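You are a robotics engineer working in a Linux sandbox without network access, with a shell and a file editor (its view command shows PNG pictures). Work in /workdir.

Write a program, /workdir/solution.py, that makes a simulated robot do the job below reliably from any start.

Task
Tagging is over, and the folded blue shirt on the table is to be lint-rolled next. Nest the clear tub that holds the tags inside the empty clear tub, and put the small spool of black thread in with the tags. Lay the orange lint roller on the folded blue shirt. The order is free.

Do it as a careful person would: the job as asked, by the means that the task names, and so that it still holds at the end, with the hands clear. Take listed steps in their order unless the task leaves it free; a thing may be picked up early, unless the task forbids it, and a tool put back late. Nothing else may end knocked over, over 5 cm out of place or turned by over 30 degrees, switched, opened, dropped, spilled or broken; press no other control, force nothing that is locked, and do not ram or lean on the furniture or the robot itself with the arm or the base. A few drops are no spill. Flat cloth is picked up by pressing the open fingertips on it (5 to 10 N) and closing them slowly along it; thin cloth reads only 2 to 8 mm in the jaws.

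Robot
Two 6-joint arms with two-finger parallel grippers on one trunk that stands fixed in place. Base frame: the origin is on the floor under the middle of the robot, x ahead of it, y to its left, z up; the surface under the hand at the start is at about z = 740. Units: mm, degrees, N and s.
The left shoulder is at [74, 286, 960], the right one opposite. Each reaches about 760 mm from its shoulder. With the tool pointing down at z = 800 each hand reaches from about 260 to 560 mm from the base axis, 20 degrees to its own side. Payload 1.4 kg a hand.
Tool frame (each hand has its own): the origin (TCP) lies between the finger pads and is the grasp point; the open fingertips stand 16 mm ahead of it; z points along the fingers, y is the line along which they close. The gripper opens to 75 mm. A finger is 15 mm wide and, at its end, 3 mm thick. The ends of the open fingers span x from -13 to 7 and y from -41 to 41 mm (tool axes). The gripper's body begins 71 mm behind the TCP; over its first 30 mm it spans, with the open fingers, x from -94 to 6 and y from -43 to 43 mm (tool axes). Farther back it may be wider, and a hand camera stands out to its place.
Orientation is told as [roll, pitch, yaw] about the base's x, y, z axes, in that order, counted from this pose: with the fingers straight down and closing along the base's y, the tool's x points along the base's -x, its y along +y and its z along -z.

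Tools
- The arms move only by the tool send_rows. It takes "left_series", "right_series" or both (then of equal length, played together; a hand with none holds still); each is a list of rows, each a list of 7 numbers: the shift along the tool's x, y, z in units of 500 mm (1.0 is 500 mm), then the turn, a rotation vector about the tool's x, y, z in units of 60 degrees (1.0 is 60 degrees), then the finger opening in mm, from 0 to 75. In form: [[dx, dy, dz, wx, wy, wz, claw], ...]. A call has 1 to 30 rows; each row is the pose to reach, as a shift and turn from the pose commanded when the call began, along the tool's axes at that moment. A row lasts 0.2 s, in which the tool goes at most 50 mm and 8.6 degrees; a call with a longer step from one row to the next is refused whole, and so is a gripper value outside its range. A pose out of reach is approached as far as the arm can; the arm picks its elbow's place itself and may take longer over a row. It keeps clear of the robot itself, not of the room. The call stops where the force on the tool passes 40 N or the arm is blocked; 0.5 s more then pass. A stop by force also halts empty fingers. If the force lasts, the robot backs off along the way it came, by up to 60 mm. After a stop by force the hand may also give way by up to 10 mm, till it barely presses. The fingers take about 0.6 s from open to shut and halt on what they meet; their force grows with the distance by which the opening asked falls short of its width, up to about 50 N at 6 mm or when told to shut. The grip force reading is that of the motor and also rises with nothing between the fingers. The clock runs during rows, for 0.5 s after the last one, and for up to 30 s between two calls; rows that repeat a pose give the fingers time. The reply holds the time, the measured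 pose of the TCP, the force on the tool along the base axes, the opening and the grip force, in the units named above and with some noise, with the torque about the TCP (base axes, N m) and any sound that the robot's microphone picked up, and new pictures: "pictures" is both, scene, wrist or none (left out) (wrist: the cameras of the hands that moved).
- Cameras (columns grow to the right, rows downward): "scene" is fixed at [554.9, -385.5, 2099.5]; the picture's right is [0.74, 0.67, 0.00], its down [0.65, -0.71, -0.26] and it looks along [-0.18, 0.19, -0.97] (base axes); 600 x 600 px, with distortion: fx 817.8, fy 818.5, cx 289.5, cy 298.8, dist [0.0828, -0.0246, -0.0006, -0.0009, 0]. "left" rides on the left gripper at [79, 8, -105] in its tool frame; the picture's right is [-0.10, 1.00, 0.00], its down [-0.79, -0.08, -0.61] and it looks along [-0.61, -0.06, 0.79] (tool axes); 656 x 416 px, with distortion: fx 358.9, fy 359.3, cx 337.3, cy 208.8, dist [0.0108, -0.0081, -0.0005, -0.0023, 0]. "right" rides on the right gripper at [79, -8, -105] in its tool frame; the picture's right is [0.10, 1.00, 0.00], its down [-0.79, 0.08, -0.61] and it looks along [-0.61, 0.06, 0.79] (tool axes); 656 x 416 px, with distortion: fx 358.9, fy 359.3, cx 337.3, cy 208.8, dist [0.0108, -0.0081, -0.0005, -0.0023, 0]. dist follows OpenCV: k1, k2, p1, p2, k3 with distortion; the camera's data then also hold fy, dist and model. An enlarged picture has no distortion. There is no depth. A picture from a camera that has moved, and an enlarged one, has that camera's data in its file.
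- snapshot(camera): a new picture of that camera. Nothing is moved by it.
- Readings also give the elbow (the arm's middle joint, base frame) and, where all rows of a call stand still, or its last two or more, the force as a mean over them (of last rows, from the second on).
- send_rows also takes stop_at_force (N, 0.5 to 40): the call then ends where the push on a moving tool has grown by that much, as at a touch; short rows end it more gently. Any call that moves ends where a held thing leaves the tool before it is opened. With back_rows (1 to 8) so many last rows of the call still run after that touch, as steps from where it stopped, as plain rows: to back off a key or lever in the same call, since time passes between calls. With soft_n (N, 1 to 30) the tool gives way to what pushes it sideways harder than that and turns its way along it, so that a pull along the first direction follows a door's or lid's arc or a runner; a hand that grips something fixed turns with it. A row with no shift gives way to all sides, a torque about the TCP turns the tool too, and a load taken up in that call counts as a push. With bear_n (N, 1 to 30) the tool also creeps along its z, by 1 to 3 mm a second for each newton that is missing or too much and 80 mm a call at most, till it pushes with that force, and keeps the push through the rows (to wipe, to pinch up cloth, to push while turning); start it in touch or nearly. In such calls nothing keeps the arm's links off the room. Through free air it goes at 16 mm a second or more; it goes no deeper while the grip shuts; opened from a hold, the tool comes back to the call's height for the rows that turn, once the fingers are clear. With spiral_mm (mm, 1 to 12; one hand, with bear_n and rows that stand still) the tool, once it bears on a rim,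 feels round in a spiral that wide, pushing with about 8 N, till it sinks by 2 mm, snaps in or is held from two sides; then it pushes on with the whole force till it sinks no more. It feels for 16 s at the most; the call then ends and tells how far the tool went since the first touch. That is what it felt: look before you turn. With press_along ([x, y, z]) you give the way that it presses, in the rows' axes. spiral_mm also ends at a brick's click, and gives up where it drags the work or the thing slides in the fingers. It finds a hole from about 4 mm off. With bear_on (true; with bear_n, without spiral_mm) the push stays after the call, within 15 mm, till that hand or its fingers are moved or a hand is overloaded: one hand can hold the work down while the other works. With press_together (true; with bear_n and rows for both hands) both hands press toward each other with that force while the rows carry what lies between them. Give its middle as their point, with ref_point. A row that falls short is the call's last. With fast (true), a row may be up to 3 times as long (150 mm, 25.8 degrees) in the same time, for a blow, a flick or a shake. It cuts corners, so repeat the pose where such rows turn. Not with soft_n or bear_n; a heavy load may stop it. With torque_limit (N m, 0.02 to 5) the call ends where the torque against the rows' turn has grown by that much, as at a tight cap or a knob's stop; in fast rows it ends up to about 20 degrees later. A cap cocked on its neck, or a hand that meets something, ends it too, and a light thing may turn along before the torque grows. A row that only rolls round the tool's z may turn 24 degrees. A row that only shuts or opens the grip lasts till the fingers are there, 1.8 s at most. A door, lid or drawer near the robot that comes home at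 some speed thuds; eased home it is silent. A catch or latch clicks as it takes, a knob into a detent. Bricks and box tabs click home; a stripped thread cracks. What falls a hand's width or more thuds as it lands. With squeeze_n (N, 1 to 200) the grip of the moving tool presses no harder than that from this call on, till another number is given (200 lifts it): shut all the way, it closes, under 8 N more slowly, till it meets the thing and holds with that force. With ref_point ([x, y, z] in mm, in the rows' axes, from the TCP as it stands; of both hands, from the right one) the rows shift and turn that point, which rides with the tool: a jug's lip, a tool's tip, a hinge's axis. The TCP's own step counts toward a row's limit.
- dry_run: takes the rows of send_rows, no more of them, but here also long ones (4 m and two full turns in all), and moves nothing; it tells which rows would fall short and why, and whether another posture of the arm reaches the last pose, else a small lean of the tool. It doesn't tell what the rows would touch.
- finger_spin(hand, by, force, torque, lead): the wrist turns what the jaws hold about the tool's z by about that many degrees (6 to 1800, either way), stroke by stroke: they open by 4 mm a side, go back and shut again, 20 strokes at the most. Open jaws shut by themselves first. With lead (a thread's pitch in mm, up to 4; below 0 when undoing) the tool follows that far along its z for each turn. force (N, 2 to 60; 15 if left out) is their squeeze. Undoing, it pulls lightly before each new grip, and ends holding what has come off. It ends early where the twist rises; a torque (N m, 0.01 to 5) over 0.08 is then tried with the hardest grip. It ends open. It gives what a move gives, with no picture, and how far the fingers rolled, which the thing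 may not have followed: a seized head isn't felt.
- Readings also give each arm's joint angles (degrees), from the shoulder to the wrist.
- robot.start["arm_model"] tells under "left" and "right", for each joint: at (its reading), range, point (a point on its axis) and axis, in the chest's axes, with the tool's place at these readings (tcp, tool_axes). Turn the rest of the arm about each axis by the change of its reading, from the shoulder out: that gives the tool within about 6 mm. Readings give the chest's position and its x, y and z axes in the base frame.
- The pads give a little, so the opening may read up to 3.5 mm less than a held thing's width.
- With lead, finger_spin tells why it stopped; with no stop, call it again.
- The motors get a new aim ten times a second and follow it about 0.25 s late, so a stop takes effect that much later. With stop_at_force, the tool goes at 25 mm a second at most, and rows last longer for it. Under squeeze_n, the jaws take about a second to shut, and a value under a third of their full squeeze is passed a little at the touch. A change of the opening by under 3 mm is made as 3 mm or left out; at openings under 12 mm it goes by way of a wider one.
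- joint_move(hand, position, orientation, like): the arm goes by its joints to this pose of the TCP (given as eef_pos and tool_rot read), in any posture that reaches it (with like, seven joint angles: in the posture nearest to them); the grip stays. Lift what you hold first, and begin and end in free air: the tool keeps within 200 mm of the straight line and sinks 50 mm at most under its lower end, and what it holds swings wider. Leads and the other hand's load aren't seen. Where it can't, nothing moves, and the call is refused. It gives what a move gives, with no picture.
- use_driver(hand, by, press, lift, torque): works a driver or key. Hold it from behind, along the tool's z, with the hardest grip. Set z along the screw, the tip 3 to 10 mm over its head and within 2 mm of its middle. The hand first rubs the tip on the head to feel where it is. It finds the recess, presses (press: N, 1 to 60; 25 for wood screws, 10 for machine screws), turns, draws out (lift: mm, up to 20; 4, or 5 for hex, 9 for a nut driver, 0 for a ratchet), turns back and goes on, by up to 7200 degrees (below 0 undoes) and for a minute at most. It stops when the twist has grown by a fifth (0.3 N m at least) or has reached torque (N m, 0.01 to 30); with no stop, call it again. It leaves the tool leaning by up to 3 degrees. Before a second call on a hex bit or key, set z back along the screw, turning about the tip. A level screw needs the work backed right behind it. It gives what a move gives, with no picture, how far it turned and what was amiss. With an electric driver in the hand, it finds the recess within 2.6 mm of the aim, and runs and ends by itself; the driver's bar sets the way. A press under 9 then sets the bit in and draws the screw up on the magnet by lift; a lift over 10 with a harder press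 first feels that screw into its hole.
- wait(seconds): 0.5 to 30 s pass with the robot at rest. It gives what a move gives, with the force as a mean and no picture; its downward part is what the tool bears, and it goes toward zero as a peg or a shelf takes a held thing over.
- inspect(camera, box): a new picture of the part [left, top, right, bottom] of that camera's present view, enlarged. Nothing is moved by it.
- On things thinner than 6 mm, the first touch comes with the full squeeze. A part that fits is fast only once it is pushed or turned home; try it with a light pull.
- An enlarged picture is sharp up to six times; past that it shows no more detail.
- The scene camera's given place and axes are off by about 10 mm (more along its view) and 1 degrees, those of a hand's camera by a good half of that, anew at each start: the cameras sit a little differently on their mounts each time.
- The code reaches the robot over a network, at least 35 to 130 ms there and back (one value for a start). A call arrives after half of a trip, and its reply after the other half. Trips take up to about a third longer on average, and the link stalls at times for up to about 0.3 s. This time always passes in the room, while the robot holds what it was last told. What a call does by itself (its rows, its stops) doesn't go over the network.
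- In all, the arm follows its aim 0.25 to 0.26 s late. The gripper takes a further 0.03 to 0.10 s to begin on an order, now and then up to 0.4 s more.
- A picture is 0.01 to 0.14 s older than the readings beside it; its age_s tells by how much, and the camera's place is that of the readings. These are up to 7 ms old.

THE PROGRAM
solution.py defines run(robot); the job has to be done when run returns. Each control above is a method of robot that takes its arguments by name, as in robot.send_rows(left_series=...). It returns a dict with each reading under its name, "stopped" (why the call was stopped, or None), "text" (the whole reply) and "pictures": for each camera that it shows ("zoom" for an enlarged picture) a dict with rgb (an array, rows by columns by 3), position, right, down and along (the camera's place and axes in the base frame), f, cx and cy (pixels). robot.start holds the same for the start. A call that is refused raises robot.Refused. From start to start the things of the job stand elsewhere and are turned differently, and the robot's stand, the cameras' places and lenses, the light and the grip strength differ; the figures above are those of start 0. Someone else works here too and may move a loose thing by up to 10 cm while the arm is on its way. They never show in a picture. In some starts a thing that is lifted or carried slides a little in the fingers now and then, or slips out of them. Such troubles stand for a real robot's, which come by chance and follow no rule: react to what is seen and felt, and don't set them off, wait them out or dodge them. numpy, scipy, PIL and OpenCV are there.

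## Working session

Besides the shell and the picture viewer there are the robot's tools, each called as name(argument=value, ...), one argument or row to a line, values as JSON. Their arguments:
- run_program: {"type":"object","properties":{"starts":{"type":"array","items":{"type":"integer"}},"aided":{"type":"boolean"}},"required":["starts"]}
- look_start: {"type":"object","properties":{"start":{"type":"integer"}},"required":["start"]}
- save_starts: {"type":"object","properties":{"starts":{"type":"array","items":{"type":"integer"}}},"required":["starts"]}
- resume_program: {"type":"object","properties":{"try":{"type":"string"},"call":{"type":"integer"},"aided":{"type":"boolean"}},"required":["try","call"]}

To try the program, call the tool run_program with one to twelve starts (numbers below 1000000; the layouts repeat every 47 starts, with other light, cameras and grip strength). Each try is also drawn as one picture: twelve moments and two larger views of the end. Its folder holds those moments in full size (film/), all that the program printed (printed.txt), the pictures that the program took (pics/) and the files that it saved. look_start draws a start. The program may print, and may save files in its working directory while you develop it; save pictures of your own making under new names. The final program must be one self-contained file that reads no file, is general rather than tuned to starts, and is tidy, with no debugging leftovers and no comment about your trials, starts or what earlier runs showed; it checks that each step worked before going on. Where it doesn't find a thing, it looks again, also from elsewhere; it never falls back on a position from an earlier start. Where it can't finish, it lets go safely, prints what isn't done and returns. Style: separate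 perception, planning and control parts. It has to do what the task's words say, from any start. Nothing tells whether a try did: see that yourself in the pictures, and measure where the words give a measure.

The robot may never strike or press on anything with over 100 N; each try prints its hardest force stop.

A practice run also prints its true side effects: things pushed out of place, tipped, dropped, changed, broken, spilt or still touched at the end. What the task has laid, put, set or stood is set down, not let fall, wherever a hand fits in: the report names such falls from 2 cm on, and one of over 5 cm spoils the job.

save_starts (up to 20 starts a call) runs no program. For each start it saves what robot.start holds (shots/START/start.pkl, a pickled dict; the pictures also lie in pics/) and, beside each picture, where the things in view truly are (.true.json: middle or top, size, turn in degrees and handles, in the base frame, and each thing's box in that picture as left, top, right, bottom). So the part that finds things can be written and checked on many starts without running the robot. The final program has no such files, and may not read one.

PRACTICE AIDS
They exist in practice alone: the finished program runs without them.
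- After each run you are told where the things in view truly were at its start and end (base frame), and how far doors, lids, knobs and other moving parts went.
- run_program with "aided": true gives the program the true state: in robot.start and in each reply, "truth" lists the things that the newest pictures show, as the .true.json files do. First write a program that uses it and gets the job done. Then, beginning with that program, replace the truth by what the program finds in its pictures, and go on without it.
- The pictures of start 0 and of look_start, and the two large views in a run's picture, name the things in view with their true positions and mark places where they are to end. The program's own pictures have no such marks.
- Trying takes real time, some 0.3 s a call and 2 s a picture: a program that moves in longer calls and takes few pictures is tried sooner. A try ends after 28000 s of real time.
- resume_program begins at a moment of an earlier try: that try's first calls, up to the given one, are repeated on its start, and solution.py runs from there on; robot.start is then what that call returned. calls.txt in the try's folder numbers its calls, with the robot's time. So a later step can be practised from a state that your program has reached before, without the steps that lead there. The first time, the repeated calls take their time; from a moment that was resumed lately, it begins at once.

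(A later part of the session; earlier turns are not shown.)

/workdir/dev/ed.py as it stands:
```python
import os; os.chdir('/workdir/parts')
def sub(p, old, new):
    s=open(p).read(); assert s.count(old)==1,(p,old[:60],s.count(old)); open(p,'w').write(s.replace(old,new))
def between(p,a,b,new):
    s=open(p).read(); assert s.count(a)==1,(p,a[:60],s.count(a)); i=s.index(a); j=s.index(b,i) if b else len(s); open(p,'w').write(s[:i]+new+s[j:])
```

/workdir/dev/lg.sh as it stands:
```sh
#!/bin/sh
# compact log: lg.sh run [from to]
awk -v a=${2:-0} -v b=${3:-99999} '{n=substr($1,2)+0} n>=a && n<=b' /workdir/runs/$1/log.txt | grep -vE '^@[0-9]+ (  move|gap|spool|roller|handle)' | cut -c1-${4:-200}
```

run_program(
  starts=[1,3,10,14],
)

```text
start 1: the program ran to its end; ended at 138 s after 112 calls; force stops 0; side effects: none; picture: runs/011_start1/film.png
truly, at the start (base frame, mm): tag tub middle [500.0, -40.0, 765.0], turned -90.0 degrees; lower plastic tub top [545.0, 269.0, 742.0], turned 27.0 degrees; thread spool middle [356.0, -68.0, 761.0], turned 2.0 degrees; tag tub top [500.0, -40.0, 742.0], turned -90.0 degrees; lint roller middle [625.0, -213.0, 763.0], turned -86.0 degrees; folded blue shirt middle [503.0, -431.0, 742.0], its own corners [[610.0, -387.0, 741.0], [618.0, -439.0, 741.0], [584.0, -343.0, 742.0], [608.0, -488.0, 743.0]], 30% lying open; length of tag string middle [440.0, -45.0, 744.0]; shirt button middle [450.0, -439.0, 744.0], turned -81.0 degrees; strung black hang tag middle [477.0, -40.0, 747.0], turned -5.0 degrees; bare black tag card middle [488.0, -52.0, 743.0], turned -90.0 degrees; bare black tag card middle [494.0, -52.0, 745.0], turned -90.0 degrees; tag string middle [455.0, -11.0, 746.0]; bare black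 tag card middle [517.0, -52.0, 746.0], turned -91.0 degrees; tag string middle [537.0, -72.0, 748.0]; strung brown hang tag middle [511.0, -40.0, 747.0], turned 175.0 degrees; shirt button middle [547.0, -424.0, 746.0], turned -81.0 degrees
truly, at the end (base frame, mm): tag tub middle [546.0, 267.0, 781.0], turned 27.0 degrees; lower plastic tub top [545.0, 269.0, 742.0], turned 27.0 degrees; thread spool middle [549.0, 270.0, 785.0], turned 118.0 degrees; tag tub top [546.0, 267.0, 758.0], turned 27.0 degrees; lint roller middle [517.0, -429.0, 766.0], turned -101.0 degrees; folded blue shirt middle [503.0, -431.0, 742.0], its own corners [[610.0, -387.0, 741.0], [618.0, -439.0, 741.0], [584.0, -343.0, 742.0], [608.0, -488.0, 743.0]], 30% lying open; shirt button middle [450.0, -440.0, 744.0], turned -81.0 degrees
truly, parts that move: sticky roll turns from 0 (shut) to 360 (open) degrees: -6 at the start, -77.9 to -6 on the way, -77.9 at the end
The job is done.
real 487 s, cpu 66 s

start 3: the program ran to its end; ended at 218 s after 165 calls; force stops 0; side effects: none; picture: runs/011_start3/film.png
truly, at the start (base frame, mm): tag tub middle [360.0, 197.0, 765.0], turned -143.0 degrees; lower plastic tub top [171.0, 471.0, 742.0], turned -168.0 degrees; thread spool middle [467.0, 74.0, 761.0], turned -31.0 degrees; tag tub top [360.0, 197.0, 742.0], turned -143.0 degrees; lint roller middle [487.0, 467.0, 763.0], turned -140.0 degrees; folded blue shirt middle [660.0, 51.0, 742.0], its own corners [[705.0, 158.0, 741.0], [748.0, 127.0, 741.0], [656.0, 171.0, 742.0], [775.0, 85.0, 743.0]], 30% lying open; lower plastic tub middle [171.0, 471.0, 765.0], turned -168.0 degrees; length of tag string middle [320.0, 242.0, 744.0]; tag string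 middle [357.0, 250.0, 746.0]; strung black hang tag middle [347.0, 215.0, 747.0], turned -58.0 degrees; bare black tag card middle [344.0, 200.0, 743.0], turned -143.0 degrees; bare black tag card middle [348.0, 195.0, 745.0], turned -143.0 degrees; strung brown hang tag middle [367.0, 188.0, 747.0], turned 122.0 degrees; bare black tag card middle [361.0, 177.0, 746.0], turned -144.0 degrees; sticky roll middle [542.0, 401.0, 763.0], turned to -5.7 degrees (shut 0.0, open 360.0); tag string middle [357.0, 148.0, 748.0]
truly, at the end (base frame, mm): tag tub middle [208.0, 504.0, 781.0], turned -142.0 degrees; thread spool middle [207.0, 507.0, 785.0], turned -26.0 degrees; tag tub top [208.0, 504.0, 758.0], turned -142.0 degrees; lint roller middle [652.0, 64.0, 766.0], turned 164.0 degrees; folded blue shirt middle [661.0, 51.0, 742.0], its own corners [[704.0, 158.0, 741.0], [748.0, 127.0, 741.0], [655.0, 170.0, 742.0], [775.0, 85.0, 743.0]], 30% lying open; tag string middle [202.0, 557.0, 762.0]; length of tag string middle [167.0, 552.0, 759.0]; strung black hang tag middle [194.0, 522.0, 763.0], turned -57.0 degrees; bare black tag card middle [190.0, 497.0, 761.0], turned -141.0 degrees; bare black tag card middle [187.0, 503.0, 759.0], turned -142.0 degrees; strung brown hang tag middle [214.0, 495.0, 763.0], turned 123.0 degrees; lower plastic tub middle [207.0, 502.0, 765.0], turned -142.0 degrees; bare black tag card middle [205.0, 480.0, 762.0], turned -142.0 degrees; bare black tag card middle [206.0, 478.0, 761.0], turned -140.0 degrees; tag string middle [205.0, 455.0, 764.0]; hank of tag string middle [246.0, 465.0, 768.0]
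truly, parts that move: sticky roll turns from 0 (shut) to 360 (open) degrees: -5.7 at the start, -16.6 to -5.7 on the way, -16.5 at the end
Trouble: the empty tub isn't seen where it was.
The job is done.
real 807 s, cpu 94 s

start 10: the program ran to its end; ended at 217 s after 161 calls; force stops 0; side effects: none; picture: runs/011_start10/film.png
truly, at the start (base frame, mm): tag tub middle [359.0, 45.0, 765.0], turned -142.0 degrees; lower plastic tub top [556.0, 245.0, 742.0], turned 153.0 degrees; thread spool middle [374.0, -255.0, 761.0], turned 140.0 degrees; tag tub top [359.0, 45.0, 742.0], turned -142.0 degrees; lint roller middle [690.0, 8.0, 763.0], turned 115.0 degrees; folded blue shirt middle [453.0, -381.0, 742.0], its own corners [[560.0, -337.0, 741.0], [568.0, -389.0, 741.0], [534.0, -293.0, 742.0], [558.0, -438.0, 743.0]], 30% lying open; tag string middle [357.0, -4.0, 748.0]; shirt button middle [400.0, -389.0, 744.0], turned -81.0 degrees; hank of tag string middle [400.0, 8.0, 753.0]; bare black tag card middle [361.0, 25.0, 746.0], turned -143.0 degrees; bare black tag card middle [362.0, 23.0, 745.0], turned -140.0 degrees; strung brown hang tag middle [366.0, 36.0, 747.0], turned 123.0 degrees; shirt button middle [497.0, -374.0, 746.0], turned -81.0 degrees; bare black tag card middle [343.0, 48.0, 743.0], turned -142.0 degrees; strung black hang tag middle [345.0, 63.0, 747.0], turned -57.0 degrees; length of tag string middle [318.0, 90.0, 744.0]
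truly, at the end (base frame, mm): tag tub middle [558.0, 247.0, 781.0], turned -27.0 degrees; lower plastic tub top [556.0, 246.0, 742.0], turned 153.0 degrees; thread spool middle [558.0, 245.0, 785.0], turned -111.0 degrees; tag tub top [558.0, 247.0, 758.0], turned -27.0 degrees; lint roller middle [455.0, -372.0, 766.0], turned 117.0 degrees; folded blue shirt middle [453.0, -381.0, 742.0], its own corners [[560.0, -337.0, 741.0], [568.0, -389.0, 741.0], [534.0, -293.0, 742.0], [558.0, -438.0, 743.0]], 30% lying open; sticky roll middle [379.0, -411.0, 767.0], turned to 183.7 degrees (shut 0.0, open 360.0); shirt button middle [400.0, -389.0, 744.0], turned -81.0 degrees
truly, parts that move: sticky roll turns from 0 (shut) to 360 (open) degrees: -5.9 at the start, -5.9 to 202.3 on the way, 183.7 at the end; kitchen scale tare button slides from 0 (shut) to 2 (open) mm: -0 at the start, -0 to -0 on the way, -0 at the end
Trouble: the roller isn't in the fingers.
The job is done.
real 673 s, cpu 111 s

start 14: the program ran to its end; ended at 207 s after 155 calls; force stops 0; side effects: none; picture: runs/011_start14/film.png
truly, at the start (base frame, mm): tag tub middle [452.0, -128.0, 765.0], turned -90.0 degrees; lower plastic tub top [552.0, 172.0, 742.0], turned -164.0 degrees; thread spool middle [519.0, -264.0, 761.0], turned 108.0 degrees; tag tub top [452.0, -128.0, 742.0], turned -90.0 degrees; lint roller middle [715.0, -98.0, 763.0], turned -165.0 degrees; folded blue shirt middle [503.0, -531.0, 742.0], its own corners [[610.0, -487.0, 741.0], [618.0, -539.0, 741.0], [584.0, -443.0, 742.0], [608.0, -588.0, 743.0]], 30% lying open; tag string middle [407.0, -99.0, 746.0]; length of tag string middle [392.0, -133.0, 744.0]; strung black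 hang tag middle [429.0, -128.0, 747.0], turned -5.0 degrees; bare black tag card middle [440.0, -140.0, 743.0], turned -90.0 degrees; bare black tag card middle [446.0, -140.0, 745.0], turned -90.0 degrees; strung brown hang tag middle [463.0, -128.0, 747.0], turned 175.0 degrees; bare black tag card middle [469.0, -140.0, 746.0], turned -91.0 degrees; hank of tag string middle [507.0, -119.0, 753.0]; tag string middle [489.0, -160.0, 748.0]; lower plastic tub middle [552.0, 172.0, 765.0], turned -164.0 degrees
truly, at the end (base frame, mm): tag tub middle [562.0, 160.0, 781.0], turned 12.0 degrees; lower plastic tub top [561.0, 159.0, 742.0], turned -168.0 degrees; thread spool middle [565.0, 160.0, 785.0], turned -156.0 degrees; tag tub top [562.0, 160.0, 758.0], turned 12.0 degrees; lint roller middle [504.0, -530.0, 766.0], turned 117.0 degrees; folded blue shirt middle [503.0, -531.0, 742.0], its own corners [[610.0, -487.0, 741.0], [618.0, -539.0, 741.0], [584.0, -443.0, 742.0], [608.0, -588.0, 743.0]], 30% lying open; sticky roll middle [428.0, -569.0, 766.0], turned to -11.8 degrees (shut 0.0, open 360.0); shirt button middle [451.0, -540.0, 744.0], turned -80.0 degrees
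truly, parts that move: sticky roll turns from 0 (shut) to 360 (open) degrees: -5.9 at the start, -11.8 to -5.9 on the way, -11.8 at the end
Trouble: the tag tub isn't seen where it was.
Trouble: the empty tub isn't seen where it was.
The job is done.
real 759 s, cpu 93 s
```

```bash
cd /workdir; dev/lg.sh 011_start3 43 150 170| grep -vE " look | tubs | layout "; echo; dev/lg.sh 011_start14 43 140 170 | grep -vE " layout "; echo; grep -vE " look | tubs |spool|layout| pair" runs/011_start10/log.txt | awk '{n=substr($1,2)+0} n>=75' | cut -c1-170
```

```text
@44 confirm empty tub [0.1 0.5 0.0] 0.00 0.97 0.54
@47 confirm empty tub [-0.1 -0.5 0.0] 0.00 0.88 0.58
@53 confirm empty tub [-6.7 8.6 0.0] 0.50 0.64 0.46
@66 plan tag tub left Nesting False 0.00 5.5 tilt 13.0 [410.6 222.7 796.8] [206.5 498.0 756.0] (866.0 867.0 867.0 868.0 868.0 868.0)
@68 confirm tag tub [0.7 0.1 0.0] 0.00 0.96 0.33
@71 confirm tag tub [0.0 0.0 0.0] 0.50 0.95 0.35
@77 held [0.1 0.3 0.1] [-2.9 1.8 1.1] 0.72 0.42
@78 lookout [90.0 120.0 0.0]
@81 held [0.2 -0.3 0.1] [-4.1 3.0 1.1] 0.79 0.42
@81 confirm empty tub [1.8 -0.1 0.0] 0.50 0.15 0.04
@84 down [-1.0 -1.4 -1.5] 4.6 (-1.20 1.20 3.1)
@88 TROUBLE the empty tub isn't seen where it was
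@97 plan tag tub left Nesting False 0.17 5.5 tilt 15.2 [412.4 223.4 797.4] [206.5 498.0 756.0] (867.0 868.0 868.0 868.0 868.0 868.0)
@99 confirm tag tub [0.7 0.1 0.0] 0.00 0.96 0.33
@102 confirm tag tub [0.0 0.0 0.0] 0.00 0.95 0.33
@110 held [0.2 0.5 0.7] [0.1 -1.0 0.1] 0.79 0.43
@111 lookout [-30.0 60.0 0.0]
@114 held [-0.3 1.5 0.5] [7.9 -0.3 -0.6] 0.77 0.46
@114 confirm empty tub [0.8 7.6 0.0] 0.50 0.00 0.00
@116 held [-0.3 1.5 0.8] [8.1 -0.5 -0.8] 0.77 0.46
@119 down [-0.2 2.6 0.2] 4.4 (0.80 0.00 2.30)
@120 held [-0.3 1.5 1.2] [8.2 -0.5 -0.9] 0.72 0.46
@120 seated True [0.9 1.5 0.3] 0.54
@133 pair [211.7 501.9 758.4] 1.65 0.94 0.94 [209.3 500.3] 0.92 0.96
@133 plan roller left Move False 2.26 26.0 tilt 40.0 [490.3 461.8 771.6] [633.2 -31.7 744.0] (804.0 804.0 804.0 804.0 804.0 804.0 804.0)
@135 confirm roller [0.2 -0.8 0.0] 0.10 0.94 0.43
@138 confirm roller [0.5 -0.3 0.0] 0.44 1.00 0.22

@43 tubs (((empty tub) [575.5 159.5] 0.91 1.00) ((tag tub) [478.0 -142.5] 0.96 0.83) ((empty tub tag tub) [478.5 -143.0] 0.87 0.83))
@43 plan tag tub left Nesting False 7.8 5.5 tilt 41.7 [389.5 -136.2 796.1] [575.5 159.5 756.0] (866.0 867.0 867.0 867.0 867.0 867.0 867.0)
@45 look left None [0.0 0.0 0.0] 0.00 2
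@45 confirm tag tub [-3.0 2.0 0.0] 1.50 0.71 0.42
@48 look left 0.00 [0.0 0.0 0.0] 0.00 3
@48 confirm tag tub [-1.5 -0.4 0.0] 0.50 0.56 0.58
@48 tubs ()
@51 TROUBLE the tag tub isn't seen where it was
@60 tubs (((empty tub) [575.5 159.5] 0.91 1.00) ((tag tub) [478.0 -142.5] 0.96 0.83) ((empty tub tag tub) [478.5 -143.0] 0.87 0.83))
@60 plan tag tub right Nesting False 8.4 5.5 tilt 41.7 [440.4 -81.3 796.1] [575.5 159.5 756.0] (866.0 867.0 867.0 867.0 867.0 867.0 867.0)
@62 look right 0.91 [-1.6 -2.2 0.4] 1.11 4
@62 confirm tag tub [-0.0 -0.5 0.0] 0.00 0.93 0.62
@65 look right 0.76 [-0.4 -1.2 1.0] 0.17 5
@65 confirm tag tub [-1.0 0.0 0.0] 0.00 0.89 0.77
@71 look right 0.71 [-1.7 2.0 -0.4] 0.29 5
@71 held [1.5 -0.4 -0.2] [-0.1 -0.3 -0.1] 0.78 0.56
@72 lookout [30.0 -60.0 0.0]
@75 look right 0.90 [2.4 -2.9 -2.2] 1.67 5
@75 held [1.8 -0.4 -0.1] [-1.2 -0.6 0.4] 0.73 0.56
@75 confirm empty tub [4.0 -7.5 0.0] 1.00 0.32 0.08
@75 tubs ()
@79 down [-0.8 -0.4 -1.6] 4.8 (-0.70 0.30 2.10)
@83 TROUBLE the empty tub isn't seen where it was
@92 tubs (((empty tub) [582.0 156.0] 0.92 1.00) ((tag tub) [476.0 -142.5] 0.96 0.81) ((empty tub tag tub) [476.5 -143.0] 0.88 0.81))
@92 plan tag tub right Nesting False 8.1 5.5 tilt 41.7 [452.3 -81.6 796.1] [582.0 156.0 756.0] (866.0 867.0 867.0 867.0 867.0 867.0)
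@94 look right 0.92 [0.7 -2.8 -0.7] 1.76 5
@94 confirm tag tub [0.0 1.0 0.0] 1.00 0.78 0.56
@97 look right 0.75 [-1.2 -0.1 2.5] 0.29 5
@97 confirm tag tub [-0.5 -0.5 0.0] 0.00 0.83 0.69
@103 look right 0.69 [-0.9 0.9 -0.4] 0.35 5
@103 held [1.1 -0.0 -0.3] [0.4 -0.9 -0.5] 0.87 0.50
@104 lookout [30.0 -60.0 0.0]
@107 look right 0.89 [1.8 -1.3 -2.0] 1.45 5
@107 held [1.3 0.0 -0.4] [0.0 -1.0 -0.6] 0.80 0.50
@107 confirm empty tub [3.3 -12.1 0.0] 0.00 0.92 0.25
@109 look right 0.91 [1.8 -2.6 0.6] 0.31 5
@109 held [1.7 0.0 -0.7] [0.2 -0.8 -0.7] 0.75 0.50
@113 down [0.4 0.9 0.1] 4.4 (2.60 0.40 1.80)
@114 look right 0.80 [0.1 0.7 0.4] 0.18 5
@114 held [1.7 -0.2 -1.2] [0.1 -1.1 -1.1] 0.80 0.51
@114 seated True [0.3 1.1 -0.5] 0.57
@127 tubs (((tag tub) [586.0 147.0] 0.75 1.00) ((empty tub tag tub) [585.0 147.5] 0.92 1.00) ((empty tub) [318.5 -554.0] 0.76 0.31))
@127 pair [586.7 146.6 759.0] 1.78 0.93 1.00 [584.9 147.4] 0.93 1.00
@127 plan roller right Move False 3.4 26.0 tilt 45.3 [743.8 -104.5 775.8] [464.8 -591.5 744.0] (808.0 808.0 808.0 808.0 808.0 808.0 808.0 808.0)
@129 look right 0.90 [-2.1 -0.9 2.9] 0.80 5
@129 confirm roller [14.7 8.5 0.0] 6.0 0.00 0.00
@132 look right 0.84 [-0.3 1.3 -1.3] 0.09 5
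@132 confirm roller [7.4 9.0 0.0] 5.8 0.71 0.19
@138 look right 0.76 [0.3 0.1 -2.4] 0.29 5

@79 roller ([611.2 -32.2] 0.90 0.29)
@79 plan roller left Move True 7.1 5.0 tilt 40.0 [634.3 35.2 779.2] [509.6 -174.7 740.0] (811.0 811.0 811.0)
@81 confirm roller [0.6 -1.4 0.0] 0.18 0.98 0.80
@81 handle 0.26
@84 confirm roller [-0.5 0.0 0.0] 0.14 0.96 1.00
@84 handle 0.29
@86   move [-0.0 0.1 0.0] 0.22
@87   move [1.0 0.6 0.5] 0.07
@88 gap 8.6 (-1.90 0.90 1.20)
@89 gap 8.6 (5.6 -2.40 -2.60)
@91 gap 8.6 (-6.5 5.9 -0.20)
@92   move [-1.5 2.4 -4.3] 0.90
@93   move [-0.6 1.1 -1.3] 0.43
@94 down [-1.8 1.5 -4.6] 8.6 (-1.10 0.90 2.30)
@107 roller ([502.3 -169.3] 0.90 0.29)
@107 plan roller right Move False 0.64 26.0 tilt 24.0 [586.7 -128.8 767.4] [377.3 -417.5 744.0] (799.0 800.0 800.0 800.0 800.0)
@109 confirm roller [-16.0 -5.6 0.0] 6.0 0.00 0.00
@109 handle 0.26
@112 confirm roller [0.5 0.3 0.0] 0.06 0.93 0.50
@112 handle 0.30
@114   move [8.7 1.1 11.2] 2.28
@115   move [8.7 2.0 10.5] 2.37
@116   move [8.9 2.0 10.5] 2.37
@117   move [19.6 6.7 32.9] 5.8
@118   move [23.8 5.6 32.5] 6.3
@119   move [24.0 7.2 31.9] 6.4
@120 gap 0.00 (-4.5 -1.20 2.50)
@124 TROUBLE the roller isn't in the fingers
@133 roller ([542.0 -145.4] 0.90 0.29)
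@133 plan roller right Move False 5.6 5.0 tilt 24.0 [554.6 -79.3 780.6] [377.4 -417.5 744.0] (813.0 813.0 813.0 813.0 813.0 813.0)
@135 confirm roller [0.7 2.1 0.0] 0.01 0.98 0.48
@135 handle 0.26
@138 confirm roller [0.6 -0.3 0.0] 0.23 0.82 0.85
@138 handle 0.23
@140   move [-2.6 -0.5 -0.6] 0.54
@141   move [0.7 0.4 0.4] 0.16
@142 gap 6.3 (-5.2 -1.60 0.90)
@143 gap 6.3 (5.7 2.90 -3.0)
@145 gap 6.3 (4.1 -1.00 -2.30)
@146   move [-2.0 -0.3 -1.7] 0.31
@147   move [-1.4 1.3 -0.6] 0.58
@148 down [-3.3 0.1 -4.9] 6.3 (-0.20 -0.10 0.60)
@161 roller ([378.2 -421.0] 0.88 0.30)
```

```bash
cd /workdir; ls; wc -l parts/*.py; cat build.sh; ls runs; nproc
```

```text
__pycache__
build.sh
dev
parts
pics
runs
shots
solution.py
start0
view
   118 parts/00_head.py
   150 parts/10_camera.py
   181 parts/20_map.py
   146 parts/25_fit.py
    73 parts/28_hand.py
   435 parts/30_things.py
   154 parts/35_layout.py
   156 parts/40_kin.py
   332 parts/50_plan.py
   136 parts/60_arm.py
   410 parts/70_job.py
  2291 total
#!/bin/sh
# dev build: parts + recorder; "final" strips the note() lines
cd /workdir
if [ "$1" = final ]; then cat parts/*.py | grep -vE '^\s*(if [^:]*: )?note\(|# dev$' > solution.py; else cat parts/*.py dev/tail.py > solution.py; fi
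python3 -m py_compile solution.py && wc -l solution.py
003_start0
004_start0
004_start12
004_start3
004_start7
004_start9
005_start0
006_start0
007_start0
008_start0
008_start7
009_start1
009_start2
009_start3
009_start4
010_start1
010_start2
010_start3
011_start1
011_start10
011_start14
011_start3
2
```

```bash
cd /workdir; cat parts/70_job.py
```

```text
# ======================================================================================
# Control: moving one thing
# ======================================================================================

@dataclass(frozen=True)
class Step:
    words: str
    thing: str
    target: str
    goals: object       # from the layout to the poses the thing may end in, each with a cost
    test: object        # from the layout to whether the step is done

    def can_be_judged(self, layout):
        return self.thing in layout and self.target in layout

    def is_done(self, layout):
        return self.can_be_judged(layout) and self.test(layout)


STEPS = (Step("put the spool in with the tags", "spool", "tag tub", spool_goals, spool_is_with_tags),
         Step("nest the tag tub in the empty tub", "tag tub", "empty tub", tub_goals, tubs_are_nested),
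         Step("lay the lint roller on the shirt", "roller", "shirt", roller_goals, roller_is_on_shirt))
SQUEEZE = {"spool": 20.0, "tag tub": 25.0, "empty tub": 25.0, "roller": 200.0}


def attempt(action, *arguments):
    """Runs the action; tells whether it went through without trouble."""
    try:
        action(*arguments)
    except Trouble as trouble:
        print(f"Trouble: {trouble}.")
        note("TROUBLE", str(trouble))
        return False
    return True


class Move:
    """One try at a step: fetch the thing, carry it, set it down, and leave the hand empty and parked."""

    def __init__(self, job, step, thing):
        self.job, self.step, self.thing, self.layout = job, step, thing, job.layout
        self.arm = self.plan = self.start = self.grasp = None
        self.relay = self.holding = self.low = False

    def _planner(self, **options):
        target = None if self.relay else self.step.target
        return Planner(self.job.calibration, self.layout, self.thing, target, **options)

    def _bare_table(self, room):
        return self.job.scene.bare_table(room, transform(self.start, BODIES[self.thing]))

    def _table_goals(self):
        target = self.layout[self.step.target]
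        middle = target.middle() if isinstance(target, Shirt) else target[:2, 3]
        return table_goals(self.thing, self.start, middle, self._bare_table(14.0))

    def _plans(self):
        """Direct plans first; then plans that rest the thing where a direct plan exists."""
        self.relay = False
        direct, goals = self._planner(), self.step.goals(self.layout)
        yield from direct.plans(self.start, goals)
        self.relay = True
        for plan in itertools.islice(self._planner().plans(self.start, self._table_goals()), 30):
            if next(direct.plans(plan.goal, goals), None):
                yield plan

    def _look(self):
        bodies = [transform(pose, BODIES[name]) for name, pose in self.layout.items() if name in BODIES]
        return self.arm.look(self.job.scene.table, bodies)

    def _is_in_place(self, view, name):
        """Whether the view shows the thing where the layout has it; if it lies elsewhere, the layout is mended."""
        before = self.layout[name]
        pose = confirm(view, name, self.layout)
        if pose is not None:
            self.layout[name] = pose if view.located or name == self.thing else before
            return True
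        found = find_things(view, grid_around(before, 260.0), [name], {} if "tub" in name else self.layout)
        if name in found and gap_between(found[name], before)[0] < 140.0:
            if name == "tag tub" and "spool" in self.layout and spool_is_with_tags(self.layout):
                found.update(find_spool(view, grid_around(found[name], 120.0), found[name]))
            self.layout.update(found)
            return False
        if not self.job.doubt_is_settled(name):
            raise Trouble(f"the {name} isn't seen where it was")
        return True

    def _tool(self):
        """The tool's pose for the planned grasp of the thing as it lies."""
        return self.layout[self.thing] @ self.plan.grasp.tool

    def _choose(self):
        """Takes the best plan that hasn't failed before, and its arm."""
        self.start = self.layout[self.thing]
        self.plan = next((plan for plan in self._plans() if not self.job.has_failed(plan)), None)
        if self.plan is None:
            self.job.failed_plans.clear()
            raise Trouble(f"no arm has a way to move the {self.thing}")
        note("plan", self.thing, self.plan.hand, type(self).__name__, self.relay, self.plan.cost, self.plan.grasp.width, "tilt", np.degrees(np.arccos(min(1, -self._tool()[2, 2]))), self._tool()[:3, 3], self.plan.goal[:3, 3], [pose[2, 3].round() for pose in self.plan.path[::3]])
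        if self.arm is not self.job.arms[self.plan.hand]:
            self._leave()
            self.arm = self.job.arms[self.plan.hand]

    def _hover(self):
        self.arm.swing_to(self._planner().hover(self.plan.hand, self._tool()))

    def _can_be_followed(self):
        start, end = self._tool(), self.plan.goal @ self.plan.grasp.tool
        path = self.plan.path[::1 + len(self.plan.path) // 20] + self.plan.path[-1:]
        return self.arm.can_follow([stand_off(start), start, *path, end, stand_off(end)])

    def _approach(self):
        """Brings the open hand just before the thing, planning anew whenever that has been moved."""
        for _ in range(10):
            self._rise()
            self._choose()
            if not attempt(self._hover):
                self.job.failed_plans.append(self.plan)
                continue
            view = self._look()
            if not self.arm.is_calibrated():
                self.job.calibrate(self.arm)
            elif self._is_in_place(view, self.thing):
                if not self._can_be_followed():
                    self.job.failed_plans.append(self.plan)
                    continue
                self.low = True
                self.arm.follow([stand_off(self._tool())], 25.0)
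                if self._is_in_place(self._look(), self.thing):
                    return
        raise Trouble(f"the hand doesn't get to the {self.thing}")

    def _check_grip(self):
        note("gap", self.arm.gap(), self.arm.reply[self.arm.hand + "_ft_force"])
        if not self.grasp.holds_at(self.arm.gap()):
            raise Trouble(f"the {self.thing} isn't in the fingers")

    def _take(self):
        self.start, self.grasp = self.layout[self.thing], self.plan.grasp
        self.arm.set_fingers(self.grasp.opening())
        self.arm.move_to(drawn_back(self._tool(), 25.0), 18.0, 4.0)
        self.arm.move_to(self._tool(), 12.0, 2.0)
        self.arm.set_fingers(0.0, squeeze_n=SQUEEZE[self.thing])
        self._check_grip()
        self.holding = True

    def _load(self):
        """The pose of the thing in the fingers."""
        return self.arm.pose() @ inverse(self.grasp.tool)

    def _measure_load(self, view):
        """A small thing is taken to sit in the fingers as planned."""

    def _look_at_load(self):
        self.layout[self.thing] = self._load()
        view = self._look()
        self._measure_load(view)
        self.layout[self.thing] = self._load()
        block_body(view, transform(self._load(), BODIES[self.thing]))
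        return view

    def _deliver(self, goals):
        """Carries the thing to above the best of the goals; gives that goal and the tool's pose over it."""
        planner = self._planner(least_margin=1.5)
        for grasp in (self.grasp, self.plan.grasp):
            plan = planner.delivery(self.arm.hand, grasp, self.arm.pose() @ inverse(grasp.tool), planner.free(goals))
            if plan is not None:
                self.grasp = grasp
                self.arm.follow(plan.path, 26.0)
                self._check_grip()
                return plan.goal, plan.path[-1]
        raise Trouble(f"the arm has no way on with the {self.thing}")

    def _look_past_load(self, tool, view):
        """Steps aside from this pose till the target tub is in sight past the load, which the view shows; looks."""
        rim = transform(self.layout[self.step.target], Tub.EDGES.points)
        lookout = self._planner().lookout(self.arm.hand, self.grasp, tool, view, tool @ inverse(self.arm.mount()), rim)
        note("lookout", lookout[:3, 3] - tool[:3, 3])
        if gap_between(lookout, tool)[0] > 1.0 and self.arm.can_follow([lookout]):
            self.arm.follow([lookout], 26.0)
        return self._look_at_load()

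    def _carry(self):
        """Brings the thing over its goal, and follows a tub that has been moved meanwhile; gives the goal."""
        view, target = self._look_at_load(), self.step.target
        if self.relay or target == "shirt":
            return self._deliver([(self.plan.goal, 0.0)] if self.relay else self.step.goals(self.layout))[0]
        for _ in range(3):
            goal, tool = self._deliver(self.step.goals(self.layout))
            goal_in_target = inverse(self.layout[target]) @ goal
            if self._is_in_place(self._look_past_load(tool, view), target):
                others = [(pose, cost + 5.0) for pose, cost in self.step.goals(self.layout)]
                return self._deliver([(self.layout[target] @ goal_in_target, 0.0)] + others)[0]
        raise Trouble(f"the {target} doesn't stay in place")

    def _lower_to(self, goal):
        tool = goal @ self.grasp.tool
        self.arm.move_to(raised(tool, min(self.arm.pose()[2, 3] - tool[2, 3], 42.0)), 16.0, 2.5)
        for _ in range(2):
            self.arm.follow([raised(tool, -2.0)], 9.0)
            note("down", step_between(tool, self.arm.pose())[:3], self.arm.gap(), self.arm.reply[self.arm.hand + "_ft_force"])
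            if self.arm.pose()[2, 3] < tool[2, 3] + 2.0:
                break

    def _set_down(self, goal):
        self._lower_to(goal)
        self.holding = False

    def _transport(self):
        self.arm.follow([raised(self._tool(), 32.0)], 12.0)
        self._check_grip()
        self._set_down(self._carry())

    def _rise(self):
        """Draws the hand back along its fingers and up into free air."""
        if self.low:
            tool = self.arm.pose()
            self.arm.follow([stand_off(tool)], 16.0)
            hover = self._planner().hover(self.arm.hand, tool)
            self.arm.opening = WIDE_OPEN
            self.arm.follow([raised(stand_off(tool), 20.0) if hover is None else hover], 30.0)
            self.low = False

    def _put_aside(self):
        """Sets down what the hand still holds: where it came from, or else on bare table."""
        self.relay = True
        goals = [(self.start, 0.0)] + [(pose, cost + 5.0) for pose, cost in self._table_goals()]
        self._set_down(self._deliver(goals)[0])

    def _lower_in_place(self):
        self.arm.lower(transform(self._load(), BODIES[self.thing])[:, 2].min() - TABLE_Z)

    def _let_go(self):
        for action in (self._put_aside, self._lower_in_place):
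            if self.holding and self.grasp.holds_at(self.arm.gap()):
                attempt(action)
        if self.low and self.arm.opening == 0.0:
            self.layout[self.thing] = self._load()
            attempt(self.arm.set_fingers, max(self.grasp.opening(), min(self.arm.gap() + 15.0, WIDE_OPEN)))

    def _leave(self):
        if self.arm is not None:
            for action in (self._rise, self.arm.park):
                attempt(action)

    def run(self):
        try:
            self._approach()
            self._take()
            self._transport()
        except Trouble:
            self.job.failed_plans += [self.plan] if self.plan else []
            raise
        finally:
            self._let_go()
            self._leave()


class Nesting(Move):
    """A tub is large enough for its slant in the fingers to matter, and may catch on the other's rim."""

    def _measure_load(self, view):
        """Mends the grasp by what the view shows of the tub; tells whether it shows it well."""
        fit = Tub.fit_held(view, self._load(), self.arm.pose())
        change = inverse(self.plan.grasp.tool) @ inverse(fit.pose) @ self.arm.pose()  # dev
        note("held", change[:3, 3], np.degrees(turn_vector(change[:3, :3])), fit.share, fit.in_view)
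        if fit.share > 0.62:
            self.grasp = Grasp(inverse(fit.pose) @ self.arm.pose(), self.grasp.width)
        return fit.share > 0.62

    def _is_seated(self, goal):
        seen = self._measure_load(self._look())
        note("seated", seen, step_between(goal, self._load())[:3], np.degrees(tilt_of(self._load())))
        return seen and self._load()[2, 3] < goal[2, 3] + 6.0 and tilt_of(self._load()) < rad(5.0)

    def _set_down(self, goal):
        for tries_left in () if self.relay else (2, 1, 0):
            self._look_at_load()
            self._lower_to(goal)
            if self._is_seated(goal) or not tries_left:
                self.holding = False
                return
            self.arm.follow([raised(self.arm.pose(), 45.0)], 12.0)
            self._check_grip()
            self.grasp = self.plan.grasp
            goal = self._carry()
        super()._set_down(goal)


class Slide(Move):
    """Draws a thing along the table, out from under the robot's platform."""

    def _planner(self, **options):
        return SlidePlanner(self.job.calibration, self.layout, self.thing, None, **options)

    def _plans(self):
        planner, home = self._planner(), self.job.homes.setdefault(self.thing, self.start)
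        return planner.plans(self.start, nearby_goals(self.thing, home, planner.platform, self._bare_table(0.0)))

    def _transport(self):
        """The thing lags in the fingers, so the last bit is slid by sight."""
        self.holding = False
        self.arm.follow(self.plan.path, 10.0)
        for _ in range(3):
            self._check_grip()
            self.layout[self.thing] = self._load()
            pose = confirm(self._look(), self.thing, self.layout)
            if pose is None or is_near(pose, self.plan.goal, 2.0, 1.5):
                break
            self.arm.move_to(self.plan.goal @ inverse(pose) @ self.arm.pose(), 6.0, 2.0)


# ======================================================================================
# Control: the job
# ======================================================================================

class Job:
    """Surveys the table, makes a move that is still needed, and surveys again till all is seen to be done."""

    TRIES = 6

    def __init__(self, robot):
        self.robot = robot
        self.calibration = Calibration({hand: Kinematics(robot.start, hand) for hand in HANDS})
        self.arms = {hand: Arm(robot, hand, self.calibration) for hand in HANDS}
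        self.scene = SceneCamera(robot)
        self.layout, self.doubted, self.homes, self.failed_plans = {}, {}, {}, []

    def has_failed(self, plan):
        return any(plan.hand == failed.hand and is_near(plan.path[0], failed.path[0], 10.0, 7.0)
                   for failed in self.failed_plans)

    def doubt_is_settled(self, name):
        """Whether a hand failed to see the thing here before, and a survey has shown it here again since."""
        before, self.doubted[name] = self.doubted.get(name), self.layout[name]
        return before is not None and gap_between(before, self.layout[name])[0] < 8.0

    def _views_from_above(self, arm):
        """Views from poses that together cover the table on the arm's side."""
        is_bare = self.scene.bare_table(0.0)
        for bearing, distance in itertools.product(rad([-10, -45, 25]), (260.0, 400.0)):
            yaw = arm.side * bearing
            position = np.append(arm.kinematics.base + distance * np.array([np.cos(yaw), np.sin(yaw)]), 930.0)
            pose = self.calibration.base() @ tool_pose(position, yaw)
            if is_bare(pose[:3, 3] + lattice((120, 20), (120, 20), (0, 1))).mean() > 0.25 and attempt(arm.swing_to, pose):
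                yield arm.look(self.scene.table, [])

    def calibrate(self, arm):
        if not any(arm.is_calibrated() for _ in self._views_from_above(arm)):
            raise Trouble(f"the {arm.hand} hand's camera finds no part of the table that it knows")

    def _missing(self):
        return [name for name in THINGS if name not in self.layout]

    def _search_with(self, arm):
        views = self._views_from_above(arm)
        while self._missing() and (view := next(views, None)):
            area = grid_around(shifted(view.pose, 180.0 * unit(view.pose[:3, 2] * [1, 1, 0])), 300.0)
            self.layout.update(find_things(view, area, self._missing(), self.layout))
        attempt(arm.park)

    def survey(self):
        """Finds the things anew: with the scene camera, twice if need be, and then with the hands' cameras."""
        for arm in self.arms.values():
            attempt(arm.park)
        before, self.layout = self.layout, self.scene.survey(self.layout)
        if self.scene.base is not None and self.calibration.seen_base is None:
            self.calibration.anchor(self.scene.base)
        for hand, arm in self.arms.items():
            if not before and not arm.is_calibrated():
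                arm.locate(View(self.robot.start["pictures"][hand]), self.robot.start, self.scene.table, [])
        if self._missing():
            self.layout = {**self.layout, **self.scene.survey(before)}
        for hand in reversed(HANDS):
            self._search_with(self.arms[hand])
        note("layout", {name: (pose.middle(), pose.whole) if name == "shirt" else (inverse(self.calibration.base()) @ pose)[:3, 3] for name, pose in self.layout.items()}, [step.is_done(self.layout) for step in STEPS], view=self.scene.view, layout=self.layout)

    def undone(self):
        return [step for step in STEPS if not step.is_done(self.layout)]

    def _next_move(self, step):
        for name in (step.thing, step.target):
            if name in BODIES and Planner(self.calibration, self.layout, name, None).is_caught(self.layout[name]):
                return Slide(self, step, name)
        return (Nesting if step.thing == "tag tub" else Move)(self, step, step.thing)

    def run(self):
        tries = dict.fromkeys(STEPS, 0)
        while True:
            self.survey()
            steps = [step for step in self.undone() if step.can_be_judged(self.layout) and tries[step] < self.TRIES]
            if not steps:
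                return
            step = min(steps, key=lambda step: tries[step] // 3)
            tries[step] += 1
            attempt(self._next_move(step).run)


def run(robot):
    job = Job(robot)
    try:
        job.run()
    except robot.Refused as refusal:
        print(f"The robot refused a call: {refusal}")
    for step in job.undone():
        print(f"Not done, or not seen to be done: {step.words}.")
    if not job.undone():
        print("The job is done.")
```

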